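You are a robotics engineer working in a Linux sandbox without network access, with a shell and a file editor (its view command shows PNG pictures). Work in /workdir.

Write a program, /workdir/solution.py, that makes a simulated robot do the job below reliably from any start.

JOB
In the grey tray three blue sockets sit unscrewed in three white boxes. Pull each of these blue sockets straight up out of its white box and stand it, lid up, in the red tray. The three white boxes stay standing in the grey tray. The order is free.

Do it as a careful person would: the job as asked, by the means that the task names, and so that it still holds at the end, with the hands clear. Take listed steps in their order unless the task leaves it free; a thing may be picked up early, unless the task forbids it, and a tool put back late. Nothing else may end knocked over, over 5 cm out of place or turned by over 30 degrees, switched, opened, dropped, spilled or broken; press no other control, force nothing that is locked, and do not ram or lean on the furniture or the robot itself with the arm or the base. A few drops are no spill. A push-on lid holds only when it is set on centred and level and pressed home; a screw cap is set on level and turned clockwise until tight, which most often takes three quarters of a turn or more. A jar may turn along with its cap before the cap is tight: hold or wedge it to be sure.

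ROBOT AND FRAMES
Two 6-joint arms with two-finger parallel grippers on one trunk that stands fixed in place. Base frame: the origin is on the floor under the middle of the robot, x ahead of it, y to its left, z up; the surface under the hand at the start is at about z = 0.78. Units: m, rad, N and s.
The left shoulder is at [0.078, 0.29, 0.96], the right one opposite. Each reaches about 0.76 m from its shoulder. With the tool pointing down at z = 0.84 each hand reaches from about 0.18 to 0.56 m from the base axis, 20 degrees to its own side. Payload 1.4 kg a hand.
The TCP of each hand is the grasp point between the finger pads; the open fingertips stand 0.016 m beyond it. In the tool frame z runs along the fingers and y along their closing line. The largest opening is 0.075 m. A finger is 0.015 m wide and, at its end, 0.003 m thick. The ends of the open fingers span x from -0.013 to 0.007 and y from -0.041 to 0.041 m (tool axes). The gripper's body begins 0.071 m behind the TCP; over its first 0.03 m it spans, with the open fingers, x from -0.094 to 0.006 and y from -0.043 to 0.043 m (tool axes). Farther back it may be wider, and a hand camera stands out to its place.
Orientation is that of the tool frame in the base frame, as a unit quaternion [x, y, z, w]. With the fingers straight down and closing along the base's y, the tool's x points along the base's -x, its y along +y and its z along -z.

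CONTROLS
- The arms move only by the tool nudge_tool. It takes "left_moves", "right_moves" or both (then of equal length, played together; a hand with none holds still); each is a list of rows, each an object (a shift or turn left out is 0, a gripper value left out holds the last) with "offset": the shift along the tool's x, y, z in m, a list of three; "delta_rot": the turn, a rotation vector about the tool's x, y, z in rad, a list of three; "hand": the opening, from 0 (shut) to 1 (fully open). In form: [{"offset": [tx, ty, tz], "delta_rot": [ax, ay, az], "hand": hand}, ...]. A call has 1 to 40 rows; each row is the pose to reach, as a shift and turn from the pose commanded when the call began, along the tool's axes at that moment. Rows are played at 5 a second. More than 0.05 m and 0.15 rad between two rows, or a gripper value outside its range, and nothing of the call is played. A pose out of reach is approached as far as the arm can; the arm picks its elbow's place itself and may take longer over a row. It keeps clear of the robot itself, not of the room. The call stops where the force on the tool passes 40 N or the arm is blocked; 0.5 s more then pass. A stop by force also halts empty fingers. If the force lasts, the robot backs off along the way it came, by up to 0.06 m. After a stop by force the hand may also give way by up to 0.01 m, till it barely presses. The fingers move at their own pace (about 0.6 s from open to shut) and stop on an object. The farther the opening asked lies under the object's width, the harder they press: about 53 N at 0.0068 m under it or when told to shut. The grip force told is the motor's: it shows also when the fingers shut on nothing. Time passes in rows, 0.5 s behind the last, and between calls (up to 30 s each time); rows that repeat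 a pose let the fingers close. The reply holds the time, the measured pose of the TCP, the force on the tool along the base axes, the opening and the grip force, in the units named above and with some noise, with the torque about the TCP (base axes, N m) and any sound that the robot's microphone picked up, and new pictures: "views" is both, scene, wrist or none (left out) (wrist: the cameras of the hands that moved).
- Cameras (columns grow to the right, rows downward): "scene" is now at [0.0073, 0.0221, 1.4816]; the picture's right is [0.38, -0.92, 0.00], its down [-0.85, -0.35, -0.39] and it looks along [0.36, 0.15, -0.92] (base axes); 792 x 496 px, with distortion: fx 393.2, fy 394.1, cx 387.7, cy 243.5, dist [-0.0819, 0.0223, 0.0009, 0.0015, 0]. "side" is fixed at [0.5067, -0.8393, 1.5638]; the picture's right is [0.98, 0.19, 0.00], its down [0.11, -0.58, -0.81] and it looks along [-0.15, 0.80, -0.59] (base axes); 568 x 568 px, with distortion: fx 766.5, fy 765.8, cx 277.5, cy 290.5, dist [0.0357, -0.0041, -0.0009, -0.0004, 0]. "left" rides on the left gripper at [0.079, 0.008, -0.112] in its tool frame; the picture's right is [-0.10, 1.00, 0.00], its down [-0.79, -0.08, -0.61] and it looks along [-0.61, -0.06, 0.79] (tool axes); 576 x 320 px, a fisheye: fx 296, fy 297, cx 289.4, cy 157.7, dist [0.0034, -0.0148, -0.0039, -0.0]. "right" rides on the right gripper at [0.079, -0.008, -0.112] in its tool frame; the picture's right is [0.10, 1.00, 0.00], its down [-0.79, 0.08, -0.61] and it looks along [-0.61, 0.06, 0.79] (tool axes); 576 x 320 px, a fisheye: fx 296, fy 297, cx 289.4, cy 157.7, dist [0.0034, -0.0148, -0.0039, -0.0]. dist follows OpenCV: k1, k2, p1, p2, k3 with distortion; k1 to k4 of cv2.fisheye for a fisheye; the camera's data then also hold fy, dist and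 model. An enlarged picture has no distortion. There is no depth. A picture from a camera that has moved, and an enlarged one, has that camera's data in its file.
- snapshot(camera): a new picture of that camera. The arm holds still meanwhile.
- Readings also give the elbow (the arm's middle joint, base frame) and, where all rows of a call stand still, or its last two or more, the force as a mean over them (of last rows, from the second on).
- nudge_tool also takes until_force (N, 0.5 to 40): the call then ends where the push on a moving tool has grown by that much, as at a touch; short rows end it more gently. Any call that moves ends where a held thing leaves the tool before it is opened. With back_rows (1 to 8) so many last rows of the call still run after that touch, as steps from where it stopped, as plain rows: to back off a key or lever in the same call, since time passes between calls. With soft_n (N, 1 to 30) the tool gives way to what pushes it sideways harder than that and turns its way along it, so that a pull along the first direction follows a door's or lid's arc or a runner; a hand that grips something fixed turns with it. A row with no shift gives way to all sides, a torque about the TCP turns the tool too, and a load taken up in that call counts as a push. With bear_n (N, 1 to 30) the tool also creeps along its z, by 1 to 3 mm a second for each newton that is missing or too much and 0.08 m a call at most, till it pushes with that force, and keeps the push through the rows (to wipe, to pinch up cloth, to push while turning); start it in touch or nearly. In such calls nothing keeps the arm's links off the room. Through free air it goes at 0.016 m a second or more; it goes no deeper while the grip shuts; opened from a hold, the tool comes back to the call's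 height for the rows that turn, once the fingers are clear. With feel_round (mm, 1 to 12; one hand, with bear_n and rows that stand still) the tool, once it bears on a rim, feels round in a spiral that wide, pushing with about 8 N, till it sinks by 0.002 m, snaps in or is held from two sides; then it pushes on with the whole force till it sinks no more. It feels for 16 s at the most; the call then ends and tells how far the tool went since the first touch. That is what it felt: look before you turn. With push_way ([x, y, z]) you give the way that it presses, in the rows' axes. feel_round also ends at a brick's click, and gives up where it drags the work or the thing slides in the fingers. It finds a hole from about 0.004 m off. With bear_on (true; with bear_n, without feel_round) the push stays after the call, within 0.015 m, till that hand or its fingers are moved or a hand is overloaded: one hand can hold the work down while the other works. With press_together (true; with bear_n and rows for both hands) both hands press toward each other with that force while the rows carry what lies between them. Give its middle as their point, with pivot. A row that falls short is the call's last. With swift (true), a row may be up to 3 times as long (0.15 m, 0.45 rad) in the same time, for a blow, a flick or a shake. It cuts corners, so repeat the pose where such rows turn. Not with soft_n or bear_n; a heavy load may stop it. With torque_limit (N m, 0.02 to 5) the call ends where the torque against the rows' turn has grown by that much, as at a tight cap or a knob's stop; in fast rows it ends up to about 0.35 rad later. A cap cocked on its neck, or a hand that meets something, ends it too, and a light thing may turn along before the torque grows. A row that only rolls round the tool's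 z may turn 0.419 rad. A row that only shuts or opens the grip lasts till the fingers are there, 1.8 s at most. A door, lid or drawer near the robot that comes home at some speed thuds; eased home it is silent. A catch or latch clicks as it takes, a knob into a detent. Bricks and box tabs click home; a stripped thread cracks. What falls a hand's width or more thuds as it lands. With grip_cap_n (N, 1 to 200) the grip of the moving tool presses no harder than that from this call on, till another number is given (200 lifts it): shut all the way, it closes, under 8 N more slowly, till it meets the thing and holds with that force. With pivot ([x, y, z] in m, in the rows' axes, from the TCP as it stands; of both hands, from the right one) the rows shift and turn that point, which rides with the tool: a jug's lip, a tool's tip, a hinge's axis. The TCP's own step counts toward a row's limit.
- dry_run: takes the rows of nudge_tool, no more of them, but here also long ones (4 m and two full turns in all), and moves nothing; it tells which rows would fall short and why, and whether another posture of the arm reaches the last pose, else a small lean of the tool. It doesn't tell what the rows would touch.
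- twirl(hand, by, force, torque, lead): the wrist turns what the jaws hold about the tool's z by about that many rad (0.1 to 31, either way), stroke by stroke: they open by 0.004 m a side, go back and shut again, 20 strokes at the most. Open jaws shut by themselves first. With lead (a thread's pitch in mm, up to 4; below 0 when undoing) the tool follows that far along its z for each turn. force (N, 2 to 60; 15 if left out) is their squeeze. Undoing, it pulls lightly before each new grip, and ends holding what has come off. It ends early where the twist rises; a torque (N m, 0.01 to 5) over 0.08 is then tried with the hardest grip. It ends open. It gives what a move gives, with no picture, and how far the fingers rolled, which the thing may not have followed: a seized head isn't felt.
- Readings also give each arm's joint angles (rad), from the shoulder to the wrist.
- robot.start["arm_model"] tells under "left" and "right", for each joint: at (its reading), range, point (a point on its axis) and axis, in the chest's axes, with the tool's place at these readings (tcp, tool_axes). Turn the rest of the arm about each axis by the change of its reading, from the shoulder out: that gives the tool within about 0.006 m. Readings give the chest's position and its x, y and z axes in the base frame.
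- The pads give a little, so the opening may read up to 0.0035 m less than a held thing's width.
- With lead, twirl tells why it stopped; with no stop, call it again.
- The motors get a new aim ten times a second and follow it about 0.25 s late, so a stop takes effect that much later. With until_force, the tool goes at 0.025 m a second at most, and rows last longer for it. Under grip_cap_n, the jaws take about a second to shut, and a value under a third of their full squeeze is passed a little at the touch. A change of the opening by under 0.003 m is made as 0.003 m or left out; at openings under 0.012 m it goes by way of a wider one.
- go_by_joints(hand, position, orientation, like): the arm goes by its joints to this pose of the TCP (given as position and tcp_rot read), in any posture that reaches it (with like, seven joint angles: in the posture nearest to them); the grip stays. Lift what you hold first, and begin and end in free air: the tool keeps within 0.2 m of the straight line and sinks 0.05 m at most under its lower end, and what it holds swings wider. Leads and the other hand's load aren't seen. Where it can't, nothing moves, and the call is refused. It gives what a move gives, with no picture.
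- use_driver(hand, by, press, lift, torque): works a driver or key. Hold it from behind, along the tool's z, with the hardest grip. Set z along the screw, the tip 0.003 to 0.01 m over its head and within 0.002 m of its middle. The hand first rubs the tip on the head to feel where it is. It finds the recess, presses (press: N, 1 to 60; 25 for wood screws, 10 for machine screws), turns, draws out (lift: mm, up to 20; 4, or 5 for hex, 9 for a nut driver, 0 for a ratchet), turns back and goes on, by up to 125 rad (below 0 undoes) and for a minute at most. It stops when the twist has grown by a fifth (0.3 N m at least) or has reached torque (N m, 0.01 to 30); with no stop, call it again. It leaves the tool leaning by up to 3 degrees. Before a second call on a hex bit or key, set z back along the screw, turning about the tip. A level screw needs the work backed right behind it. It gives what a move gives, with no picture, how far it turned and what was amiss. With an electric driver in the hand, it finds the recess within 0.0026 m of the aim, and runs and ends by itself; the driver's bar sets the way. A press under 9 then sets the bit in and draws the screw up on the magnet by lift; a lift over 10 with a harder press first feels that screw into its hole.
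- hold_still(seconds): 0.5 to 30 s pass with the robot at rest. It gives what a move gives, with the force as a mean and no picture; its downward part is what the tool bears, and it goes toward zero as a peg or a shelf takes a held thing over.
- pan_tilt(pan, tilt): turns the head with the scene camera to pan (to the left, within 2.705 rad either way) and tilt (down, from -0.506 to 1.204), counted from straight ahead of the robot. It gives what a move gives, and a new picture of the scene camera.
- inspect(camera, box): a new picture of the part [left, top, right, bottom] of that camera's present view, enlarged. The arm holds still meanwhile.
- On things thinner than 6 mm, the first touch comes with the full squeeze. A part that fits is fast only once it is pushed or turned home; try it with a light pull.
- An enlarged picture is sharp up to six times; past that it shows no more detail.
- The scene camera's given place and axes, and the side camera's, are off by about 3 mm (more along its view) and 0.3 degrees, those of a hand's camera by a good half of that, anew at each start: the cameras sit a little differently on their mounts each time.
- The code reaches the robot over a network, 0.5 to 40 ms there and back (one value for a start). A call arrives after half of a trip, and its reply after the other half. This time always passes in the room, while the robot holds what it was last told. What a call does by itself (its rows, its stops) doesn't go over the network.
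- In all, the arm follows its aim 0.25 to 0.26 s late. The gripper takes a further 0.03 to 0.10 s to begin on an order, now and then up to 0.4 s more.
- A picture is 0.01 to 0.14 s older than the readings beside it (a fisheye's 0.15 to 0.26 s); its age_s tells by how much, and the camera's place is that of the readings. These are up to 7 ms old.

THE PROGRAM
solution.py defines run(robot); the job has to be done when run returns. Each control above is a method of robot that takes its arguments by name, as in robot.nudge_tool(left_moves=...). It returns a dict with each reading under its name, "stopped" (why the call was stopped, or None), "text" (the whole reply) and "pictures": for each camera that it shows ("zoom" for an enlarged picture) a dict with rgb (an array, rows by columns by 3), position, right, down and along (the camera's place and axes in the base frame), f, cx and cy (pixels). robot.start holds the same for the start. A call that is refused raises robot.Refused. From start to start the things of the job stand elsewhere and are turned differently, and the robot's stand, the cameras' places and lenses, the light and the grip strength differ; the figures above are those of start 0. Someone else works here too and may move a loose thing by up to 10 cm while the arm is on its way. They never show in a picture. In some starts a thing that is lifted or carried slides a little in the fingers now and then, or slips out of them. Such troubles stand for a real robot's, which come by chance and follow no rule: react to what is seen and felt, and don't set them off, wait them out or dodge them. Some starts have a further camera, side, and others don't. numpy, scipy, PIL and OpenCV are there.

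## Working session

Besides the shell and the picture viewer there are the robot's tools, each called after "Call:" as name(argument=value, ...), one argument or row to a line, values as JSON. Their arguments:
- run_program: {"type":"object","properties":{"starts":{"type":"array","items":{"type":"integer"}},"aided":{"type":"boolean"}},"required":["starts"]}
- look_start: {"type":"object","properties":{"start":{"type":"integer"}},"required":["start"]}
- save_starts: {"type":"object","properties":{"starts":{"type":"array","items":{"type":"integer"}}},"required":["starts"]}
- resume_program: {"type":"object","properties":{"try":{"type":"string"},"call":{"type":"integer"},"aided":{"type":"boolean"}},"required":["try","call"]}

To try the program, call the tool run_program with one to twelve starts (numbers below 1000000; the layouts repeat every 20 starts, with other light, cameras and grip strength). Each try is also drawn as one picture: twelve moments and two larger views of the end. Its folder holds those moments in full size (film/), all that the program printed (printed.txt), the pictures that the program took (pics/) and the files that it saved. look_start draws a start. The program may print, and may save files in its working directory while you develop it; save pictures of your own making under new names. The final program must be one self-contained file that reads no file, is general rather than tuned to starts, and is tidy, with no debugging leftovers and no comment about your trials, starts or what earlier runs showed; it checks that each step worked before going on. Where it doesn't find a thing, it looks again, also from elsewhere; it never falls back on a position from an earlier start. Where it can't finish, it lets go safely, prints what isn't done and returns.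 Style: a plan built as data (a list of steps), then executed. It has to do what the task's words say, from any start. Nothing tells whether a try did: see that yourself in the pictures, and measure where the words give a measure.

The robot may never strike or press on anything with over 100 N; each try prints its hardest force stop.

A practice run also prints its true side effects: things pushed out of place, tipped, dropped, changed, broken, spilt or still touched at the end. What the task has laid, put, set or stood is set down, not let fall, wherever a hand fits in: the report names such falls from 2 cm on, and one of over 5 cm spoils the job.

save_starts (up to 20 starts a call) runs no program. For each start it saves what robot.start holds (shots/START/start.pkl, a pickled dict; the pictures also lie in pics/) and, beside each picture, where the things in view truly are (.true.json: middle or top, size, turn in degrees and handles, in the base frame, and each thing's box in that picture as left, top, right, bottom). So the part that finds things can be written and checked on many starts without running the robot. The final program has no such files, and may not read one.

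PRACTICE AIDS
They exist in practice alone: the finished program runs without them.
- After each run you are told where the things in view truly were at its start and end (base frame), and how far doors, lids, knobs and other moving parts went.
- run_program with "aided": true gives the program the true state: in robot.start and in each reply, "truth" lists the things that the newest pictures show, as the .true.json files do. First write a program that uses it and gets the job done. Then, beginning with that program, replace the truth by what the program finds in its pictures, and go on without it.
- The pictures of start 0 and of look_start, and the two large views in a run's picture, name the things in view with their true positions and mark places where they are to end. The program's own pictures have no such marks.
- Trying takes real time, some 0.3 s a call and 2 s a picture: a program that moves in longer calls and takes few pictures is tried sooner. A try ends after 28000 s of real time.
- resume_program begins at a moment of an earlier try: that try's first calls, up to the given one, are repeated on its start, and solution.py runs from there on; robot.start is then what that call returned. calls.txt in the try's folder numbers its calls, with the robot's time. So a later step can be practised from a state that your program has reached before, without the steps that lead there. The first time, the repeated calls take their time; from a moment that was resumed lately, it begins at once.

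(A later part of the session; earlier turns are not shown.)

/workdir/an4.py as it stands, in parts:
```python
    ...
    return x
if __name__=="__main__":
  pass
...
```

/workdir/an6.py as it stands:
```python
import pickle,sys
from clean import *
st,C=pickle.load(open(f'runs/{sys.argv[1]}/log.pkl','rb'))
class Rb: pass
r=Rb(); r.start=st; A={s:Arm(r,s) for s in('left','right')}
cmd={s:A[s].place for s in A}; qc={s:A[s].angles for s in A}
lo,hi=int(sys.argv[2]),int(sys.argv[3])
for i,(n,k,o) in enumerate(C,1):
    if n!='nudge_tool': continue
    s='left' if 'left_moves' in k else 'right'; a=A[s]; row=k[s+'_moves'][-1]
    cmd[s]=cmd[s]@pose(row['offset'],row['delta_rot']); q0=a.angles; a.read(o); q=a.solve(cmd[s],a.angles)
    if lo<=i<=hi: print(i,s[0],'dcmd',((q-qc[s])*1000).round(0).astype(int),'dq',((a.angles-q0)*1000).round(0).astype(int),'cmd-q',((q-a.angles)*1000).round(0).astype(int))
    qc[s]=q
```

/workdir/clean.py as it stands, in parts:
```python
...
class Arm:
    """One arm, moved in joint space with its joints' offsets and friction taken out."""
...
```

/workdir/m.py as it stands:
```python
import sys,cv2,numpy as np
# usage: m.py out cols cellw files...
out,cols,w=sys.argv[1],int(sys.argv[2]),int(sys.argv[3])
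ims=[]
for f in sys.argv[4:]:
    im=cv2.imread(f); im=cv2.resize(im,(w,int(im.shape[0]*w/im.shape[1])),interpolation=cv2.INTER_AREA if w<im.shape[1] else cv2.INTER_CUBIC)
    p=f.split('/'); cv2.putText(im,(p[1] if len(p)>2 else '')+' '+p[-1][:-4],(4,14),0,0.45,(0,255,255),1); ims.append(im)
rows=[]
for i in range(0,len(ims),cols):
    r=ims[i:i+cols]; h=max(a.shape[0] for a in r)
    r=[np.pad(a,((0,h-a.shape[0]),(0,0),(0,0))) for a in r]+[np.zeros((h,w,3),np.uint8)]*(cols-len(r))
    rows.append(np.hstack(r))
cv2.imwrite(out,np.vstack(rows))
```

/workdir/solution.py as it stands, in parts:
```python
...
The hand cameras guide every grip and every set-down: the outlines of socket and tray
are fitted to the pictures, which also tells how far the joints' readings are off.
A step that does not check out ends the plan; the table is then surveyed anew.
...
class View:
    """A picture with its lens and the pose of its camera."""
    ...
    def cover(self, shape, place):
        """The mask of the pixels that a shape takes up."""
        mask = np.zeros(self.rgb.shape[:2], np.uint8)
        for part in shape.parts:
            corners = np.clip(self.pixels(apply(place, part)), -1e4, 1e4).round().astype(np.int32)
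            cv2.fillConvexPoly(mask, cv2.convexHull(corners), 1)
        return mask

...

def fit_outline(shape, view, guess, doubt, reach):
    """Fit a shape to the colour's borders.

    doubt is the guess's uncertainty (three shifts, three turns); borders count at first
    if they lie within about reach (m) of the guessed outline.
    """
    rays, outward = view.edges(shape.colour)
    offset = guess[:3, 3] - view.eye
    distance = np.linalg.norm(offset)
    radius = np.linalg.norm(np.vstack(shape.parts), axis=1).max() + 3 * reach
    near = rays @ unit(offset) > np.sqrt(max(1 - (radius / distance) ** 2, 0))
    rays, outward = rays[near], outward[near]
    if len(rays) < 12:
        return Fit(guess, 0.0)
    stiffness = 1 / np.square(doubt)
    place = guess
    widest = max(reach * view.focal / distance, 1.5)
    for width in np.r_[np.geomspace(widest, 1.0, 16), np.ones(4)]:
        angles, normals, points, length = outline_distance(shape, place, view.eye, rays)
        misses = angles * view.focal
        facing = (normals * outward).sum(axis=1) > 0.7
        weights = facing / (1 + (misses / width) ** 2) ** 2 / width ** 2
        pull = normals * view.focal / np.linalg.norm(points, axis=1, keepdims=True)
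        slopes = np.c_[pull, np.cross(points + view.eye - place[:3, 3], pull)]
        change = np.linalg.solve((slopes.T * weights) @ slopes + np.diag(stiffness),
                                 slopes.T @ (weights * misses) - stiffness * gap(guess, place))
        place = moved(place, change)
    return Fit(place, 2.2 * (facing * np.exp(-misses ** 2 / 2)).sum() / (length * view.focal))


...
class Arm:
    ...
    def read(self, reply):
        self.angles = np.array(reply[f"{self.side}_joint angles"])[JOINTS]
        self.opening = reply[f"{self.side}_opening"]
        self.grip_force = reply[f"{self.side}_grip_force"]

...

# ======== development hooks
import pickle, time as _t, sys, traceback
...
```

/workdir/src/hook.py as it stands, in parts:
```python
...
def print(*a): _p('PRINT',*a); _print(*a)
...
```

View /workdir/d/m1.png

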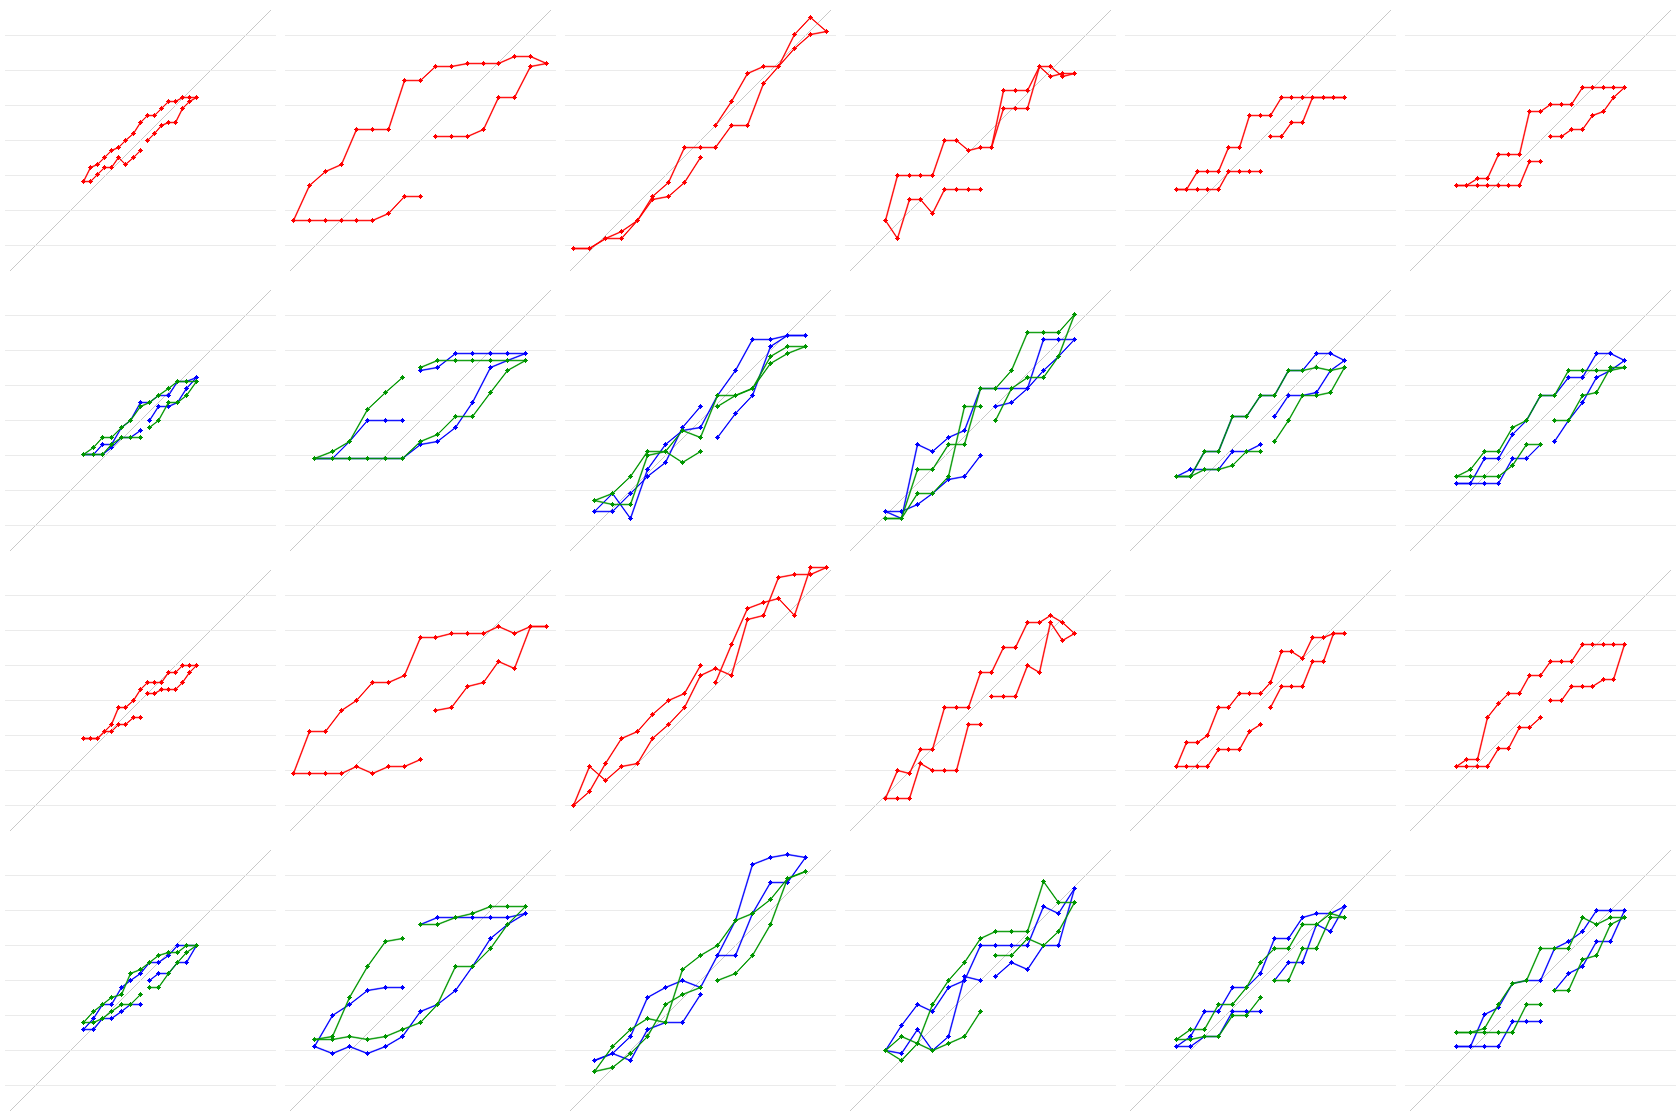

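```bash
cd /workdir && python an6.py 008_start0 1 131 | grep 'dcmd \[0 0 0 0 0 0\]'; cat > an8.py <<'E'
import pickle
from clean import *
class Rb: pass
for run in ['009_start0','009_start1']:
    st,C=pickle.load(open(f'runs/{run}/log.pkl','rb')); r=Rb(); r.start=st; a=Arm(r,'left')
    D=pickle.load(open(f'runs/{run}/D.pkl','rb'))
    for t in range(6):
        Q=np.array([q-c for tag,c,q,d in D if tag==t]); dq=np.diff(np.array([q for tag,c,q,d in D if tag==t]),axis=0)
        print(run,t,'std of q-cmd',(Q.std(0)*1000).round(1),'moves',(np.abs(dq)>0.0015).mean(0).round(1))
    Q=np.array([q for tag,c,q,d in D if tag==5])*1000
    print(Q[:,:5].T.round(0).astype(int)-Q[0,:5,None].round(0).astype(int))
E
python an8.py
```

```text
19 l dcmd [0 0 0 0 0 0] dq [0 0 0 0 0 0] cmd-q [-5 -1 -1  2 -2 -5]
33 l dcmd [0 0 0 0 0 0] dq [-1  0  0  0  0 -2] cmd-q [  0 -17  -2   5   6   2]
35 l dcmd [0 0 0 0 0 0] dq [0 0 0 0 0 0] cmd-q [ -1 -14 -10   7   7   1]
55 l dcmd [0 0 0 0 0 0] dq [-2  0 -4  2 -2  0] cmd-q [ 0  1  6 -6  3  1]
70 l dcmd [0 0 0 0 0 0] dq [ 2  0  0 -7  2  0] cmd-q [-1 -2 -2 -2 -2  4]
72 l dcmd [0 0 0 0 0 0] dq [ 0 -3  0  0  0  0] cmd-q [  1 -12  -8  10   2   4]
92 r dcmd [0 0 0 0 0 0] dq [ 0 -2  1 -5  2 -2] cmd-q [-1  5 -2  3 -1 -2]
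93 r dcmd [0 0 0 0 0 0] dq [  0   0  11 -13   0   0] cmd-q [ -1   5 -13  16  -1  -2]
111 r dcmd [0 0 0 0 0 0] dq [  0   2 -14   9  -2  -2] cmd-q [-1 -2 -1 -2  0  1]
126 r dcmd [0 0 0 0 0 0] dq [-1  0 -2  0 -2  0] cmd-q [-5 14  1 -4 -4 -6]
128 r dcmd [0 0 0 0 0 0] dq [ 0 -2  0  0 -2  0] cmd-q [ -3 -15  -3   0  -1  -5]
009_start0 0 std of q-cmd [3.3 0.  1.4 1.7 0.3 0.6] moves [0.6 0.  0.1 0.3 0.  0.1]
009_start0 1 std of q-cmd [ 0.9 12.5  2.5  4.1  1.   0.4] moves [0.3 0.4 0.6 0.7 0.1 0. ]
009_start0 2 std of q-cmd [1.1 3.8 3.7 4.8 0.9 0.2] moves [0.5 0.3 0.7 0.7 0.3 0. ]
009_start0 3 std of q-cmd [1.1 0.  5.6 6.3 0.7 0.2] moves [0.5 0.  0.4 0.4 0.1 0. ]
009_start0 4 std of q-cmd [1.1 0.2 4.  3.5 6.2 1.5] moves [0.4 0.  0.2 0.2 0.2 0. ]
009_start0 5 std of q-cmd [0.9 0.2 1.5 3.2 0.7 6.4] moves [0.2 0.  0.1 0.1 0.1 0.3]
[[ 0  0 -2 -2 -2 -2 -2 -2 -2 -2 -2 -2 -4 -4  0 -2 -2 -2 -2 -4  0 -2 -2 -2
  -2 -2 -2 -2 -2 -2 -2 -2]
 [ 0  0  0  0  0  0  0  1  0  0  0  0  0  0  0  0  0  0  0  0  0  0  0  0
   0  0  0  0  0  0  1  0]
 [ 0  0  1  1  1  1  1  3  3  3  3  3  3  3  3  3  3  3  3  3  3  3  1  1
   1  1  1  0  0  0 -2 -2]
 [ 0  0  0  0  0  0  0 -3 -3 -3 -3 -3 -3 -3  0  0  0 -1 -1 -1  4  4  4  4
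   4  4  4  6  6  6  6  6]
 [ 0  0  0  0  0  0  0  0  0 -2  0  0 -2 -2  1  1  1  0  0  0  0  0  0  0
   0  0  0  0  0  0  1  1]]
009_start1 0 std of q-cmd [3.3 0.3 0.8 0.6 0.  0.7] moves [0.5 0.  0.1 0.1 0.  0. ]
009_start1 1 std of q-cmd [ 1.  12.8  4.5  4.4  1.1  0.4] moves [0.4 0.5 0.5 0.7 0.3 0.1]
009_start1 2 std of q-cmd [1.  3.7 4.1 4.2 1.2 0.9] moves [0.2 0.2 0.8 0.8 0.3 0.4]
009_start1 3 std of q-cmd [1.  0.5 4.9 6.  1.  0.5] moves [0.4 0.  0.6 0.5 0.2 0. ]
009_start1 4 std of q-cmd [1.1 0.7 4.  3.4 5.4 0.4] moves [0.5 0.2 0.3 0.3 0.5 0. ]
009_start1 5 std of q-cmd [1.4 1.  2.3 1.6 2.7 6.9] moves [0.4 0.3 0.3 0.4 0.1 0.4]
[[ 0  0  2  0 -2 -2 -2 -2 -2  0  0  0  0  0  0  0  2  0  0  0  0 -2  0  2
   2  0  2  2  2  2  2  0]
 [ 0  0  0  0  0  0  0  0  0  0  2  2  2  2  2  0  2  0  2  0  2  2  2  0
   0  0  0  2  2  2  2  2]
 [ 0  0  1  0  0  0  0  0  0  0 -4 -4 -4 -6 -4 -4 -4 -4 -4 -4 -6 -6 -4 -4
   1  1  0  0 -2 -2 -2  0]
 [ 0  0  0  0  0  0  0  0  0  0  4  4  2  4  4  2  4  2  2  2  4  4  2  2
   0  0  0  0  2  0  2  0]
 [ 0  0  0  0  0  0  0  0  0  4  4  4  4  4  4  5  5  5  5  5  5  4  4  7
   7  7  7  7  7  7  7  7]]
```

```bash
cd /workdir && cat > replay.py <<'E'
"""replay.py RUN : re-executes the run's own program on its logged replies, and stores every fit"""
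import sys,pickle,os
def replay(run):
    src=open(f'runs/{run}/solution.py').read().split('# ======== development hooks')[0]
    import types; M=types.ModuleType('m'); sys.modules['m']=M; G=M.__dict__; exec(src,G)
    st,C=pickle.load(open(f'runs/{run}/log.pkl','rb'))
    class R:
        start=st; i=0
        class Refused(Exception): pass
        def __getattr__(s,n):
            def f(**k):
                m,_,o=C[R.i]; R.i+=1; assert m==n,(R.i,m,n)
                if isinstance(o,str): raise R.Refused(o)
                return o
            return f
    F=[]; fo=G['fit_outline']
    def rec(shape,view,guess,doubt,reach,*a,**k):
        r=fo(shape,view,guess,doubt,reach,*a,**k); F.append(dict(call=R.i,shape='S' if shape is G['SOCKET'] else 'T',pic=list(C[R.i-1][2]['pictures'].values())[0] if C[R.i-1][2].get('pictures') else None,cam=view.place,guess=guess,doubt=doubt,reach=reach,place=r.place,support=r.support)); return r
    G['fit_outline']=rec
    try: G['run'](R())
    except Exception as e: print('replay ended',R.i,repr(e)[:100])
    return F
def fits(run):
    p=f'runs/{run}/fits.pkl'
    if not os.path.exists(p): pickle.dump(replay(run),open(p,'wb'))
    return pickle.load(open(p,'rb'))
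def draw(f,place=None):
    import cv2,numpy as np,clean as c
    v=c.View(f['pic'],f['cam']); im=f['pic']['rgb'][:,:,::-1].copy(); S=c.SOCKET if f['shape']=='S' else c.TRAY
    for P,col in((f['guess'],(0,255,255)),(f['place'] if place is None else place,(0,255,0))):
        m=v.cover(S,P); cv2.drawContours(im,cv2.findContours(m,cv2.RETR_EXTERNAL,cv2.CHAIN_APPROX_NONE)[0],-1,col,1)
    cv2.putText(im,f"{f['call']} {f['support']:.2f}",(4,im.shape[0]-8),0,0.6,(0,255,255),2)
    return im
if __name__=='__main__':
    import cv2,subprocess
    F=fits(sys.argv[1]); out=[]
    for n in sys.argv[2:]:
        f=max([f for f in F if f['call']==int(n)],key=lambda f:f['support']); out.append(f'd/f{n}.png'); cv2.imwrite(out[-1],draw(f))
    subprocess.run(['python','m.py','d/m1.png',str(min(3,len(out))),'560']+out)
E
python replay.py 008_start0 57 118 122 60 117 121
```

```text
Starting over: the fingers did not close on the lid.
3 of 3 sockets stand in the red tray.
```

View /workdir/d/m1.png

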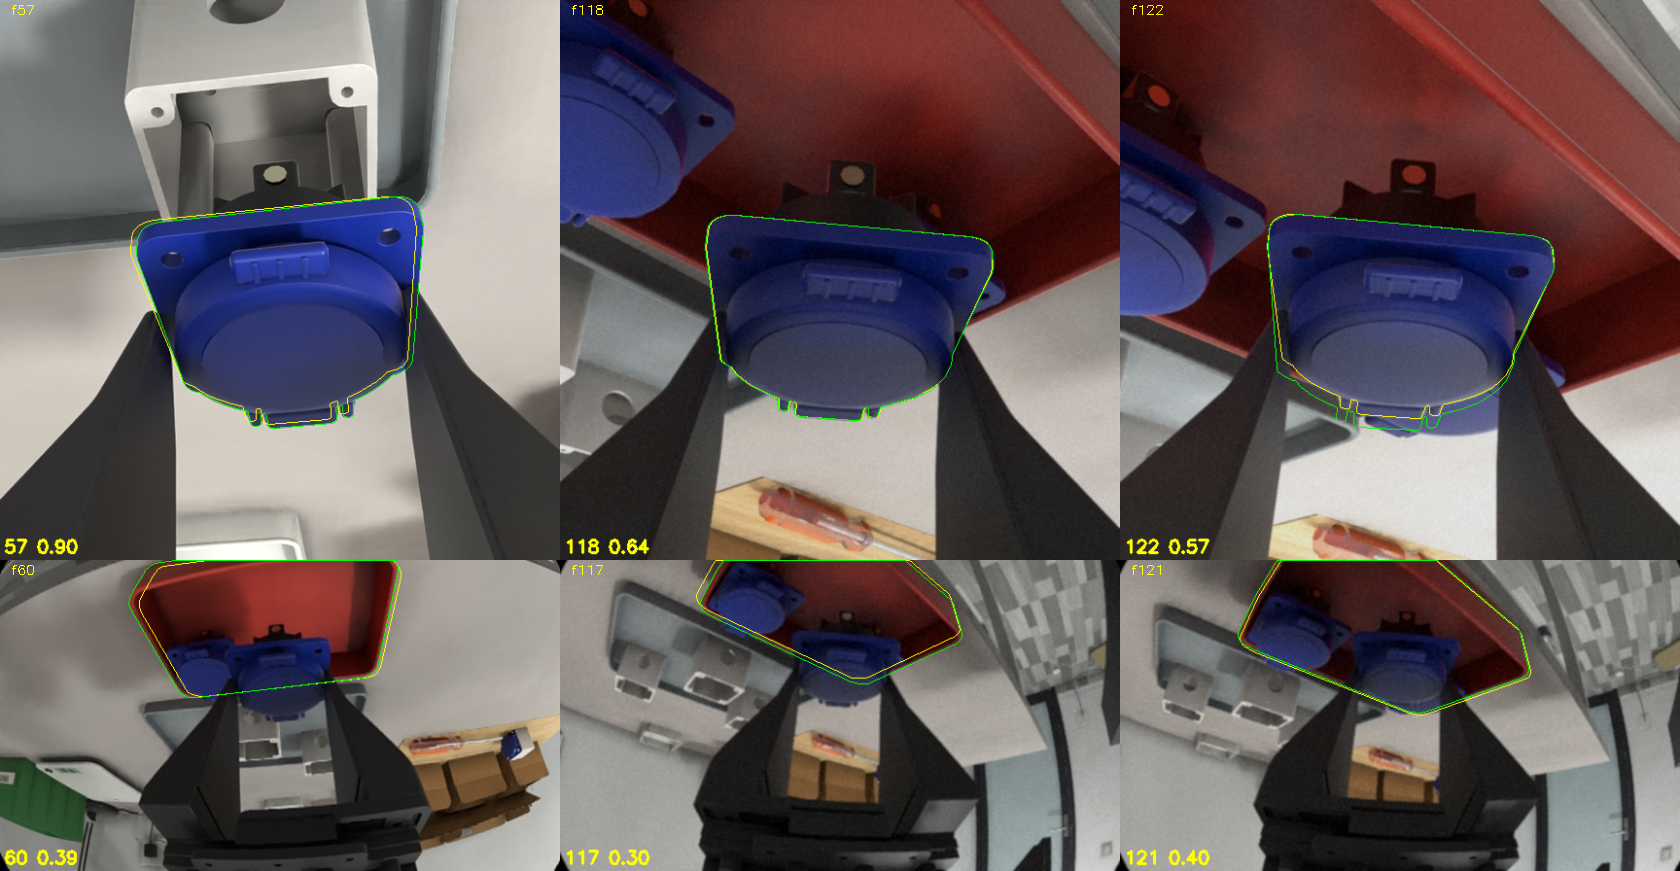

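```bash
cd /workdir && cat > an9.py <<'E'
import pickle
from clean import *
def wb(rgb):
    p=rgb.reshape(-1,3).astype(float); top=p.max(1); ok=(top>np.median(top))&(top<250)&(p.min(1)>0.7*top)
    return 1/np.median(p[ok]/p[ok].mean(1,keepdims=True),axis=0)
ims=[]
def show(rgb,g):
    im=cv2.blur(rgb.astype(np.float32)*g.astype('f'),(3,3)); s=im[...,2]-(im[...,0]+im[...,1])/2; r=s/(im[...,2]+8)
    out=np.zeros(im.shape,np.uint8)
    for t,c in[(0.08,(60,60,60)),(0.12,(0,140,0)),(0.16,(0,255,255)),(0.2,(0,0,255)),(0.25,(255,0,255)),(0.32,(255,120,0))]: out[r>t]=c
    ims.append(cv2.resize(out,(300,300),interpolation=cv2.INTER_NEAREST))
for s in range(20,32):
    L={e['tag']:e for e in pickle.load(open(f'runs/007_start{s}/log.pkl','rb'))}
    G=[wb(L[k]['pic']['rgb']) for k in('scene','left_tray','right_tray')]
    print(s,[g.round(2).tolist() for g in G],wb(pickle.load(open(f'shots/{s-20}/start.pkl','rb'))['pictures']['left']['rgb']).round(2))
    if s<27: show(L['work']['pic']['rgb'],G[0]); show(L['left_tips']['pic']['rgb'],G[1]); show(L['right_tips']['pic']['rgb'],G[2])
st,C=pickle.load(open('runs/008_start0/log.pkl','rb'))
for n,k in((57,'left'),(118,'right'),(122,'right')): show(C[n-1][2]['pictures']['zoom']['rgb'],wb(st['pictures'][k]['rgb']))
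cv2.imwrite('d/m1.png',np.vstack([np.hstack(ims[i:i+6]) for i in range(0,24,6)]))
E
python an9.py
```

```text
20 [[0.96, 1.0, 1.04], [0.95, 1.01, 1.04], [0.94, 1.0, 1.06]] [0.97 0.99 1.04]
21 [[0.93, 1.0, 1.09], [0.9, 1.0, 1.12], [0.96, 0.99, 1.04]] [0.93 1.   1.07]
22 [[0.98, 1.01, 1.02], [1.01, 1.0, 0.99], [0.98, 1.0, 1.02]] [0.93 1.   1.07]
23 [[0.93, 1.0, 1.08], [0.96, 1.01, 1.03], [0.95, 0.99, 1.06]] [0.97 1.   1.03]
24 [[0.96, 1.0, 1.05], [0.93, 1.01, 1.08], [0.92, 1.01, 1.09]] [0.97 1.   1.04]
25 [[0.99, 1.01, 1.0], [1.03, 1.0, 0.97], [1.04, 1.01, 0.96]] [0.97 0.99 1.04]
26 [[0.99, 0.99, 1.02], [0.95, 1.01, 1.04], [0.94, 1.0, 1.07]] [0.97 1.   1.03]
27 [[1.03, 0.98, 0.98], [0.97, 1.0, 1.04], [1.0, 0.99, 1.01]] [0.94 0.99 1.08]
28 [[1.02, 0.99, 0.99], [0.98, 0.99, 1.03], [0.98, 1.0, 1.02]] [0.96 1.   1.04]
29 [[1.01, 0.99, 1.0], [0.98, 1.0, 1.02], [0.93, 1.0, 1.07]] [0.98 1.   1.02]
30 [[0.94, 1.02, 1.04], [0.96, 1.0, 1.05], [0.94, 1.0, 1.06]] [0.96 1.01 1.04]
31 [[1.07, 0.98, 0.96], [1.03, 0.99, 0.98], [1.02, 1.0, 0.98]] [1.   0.99 1.  ]
```

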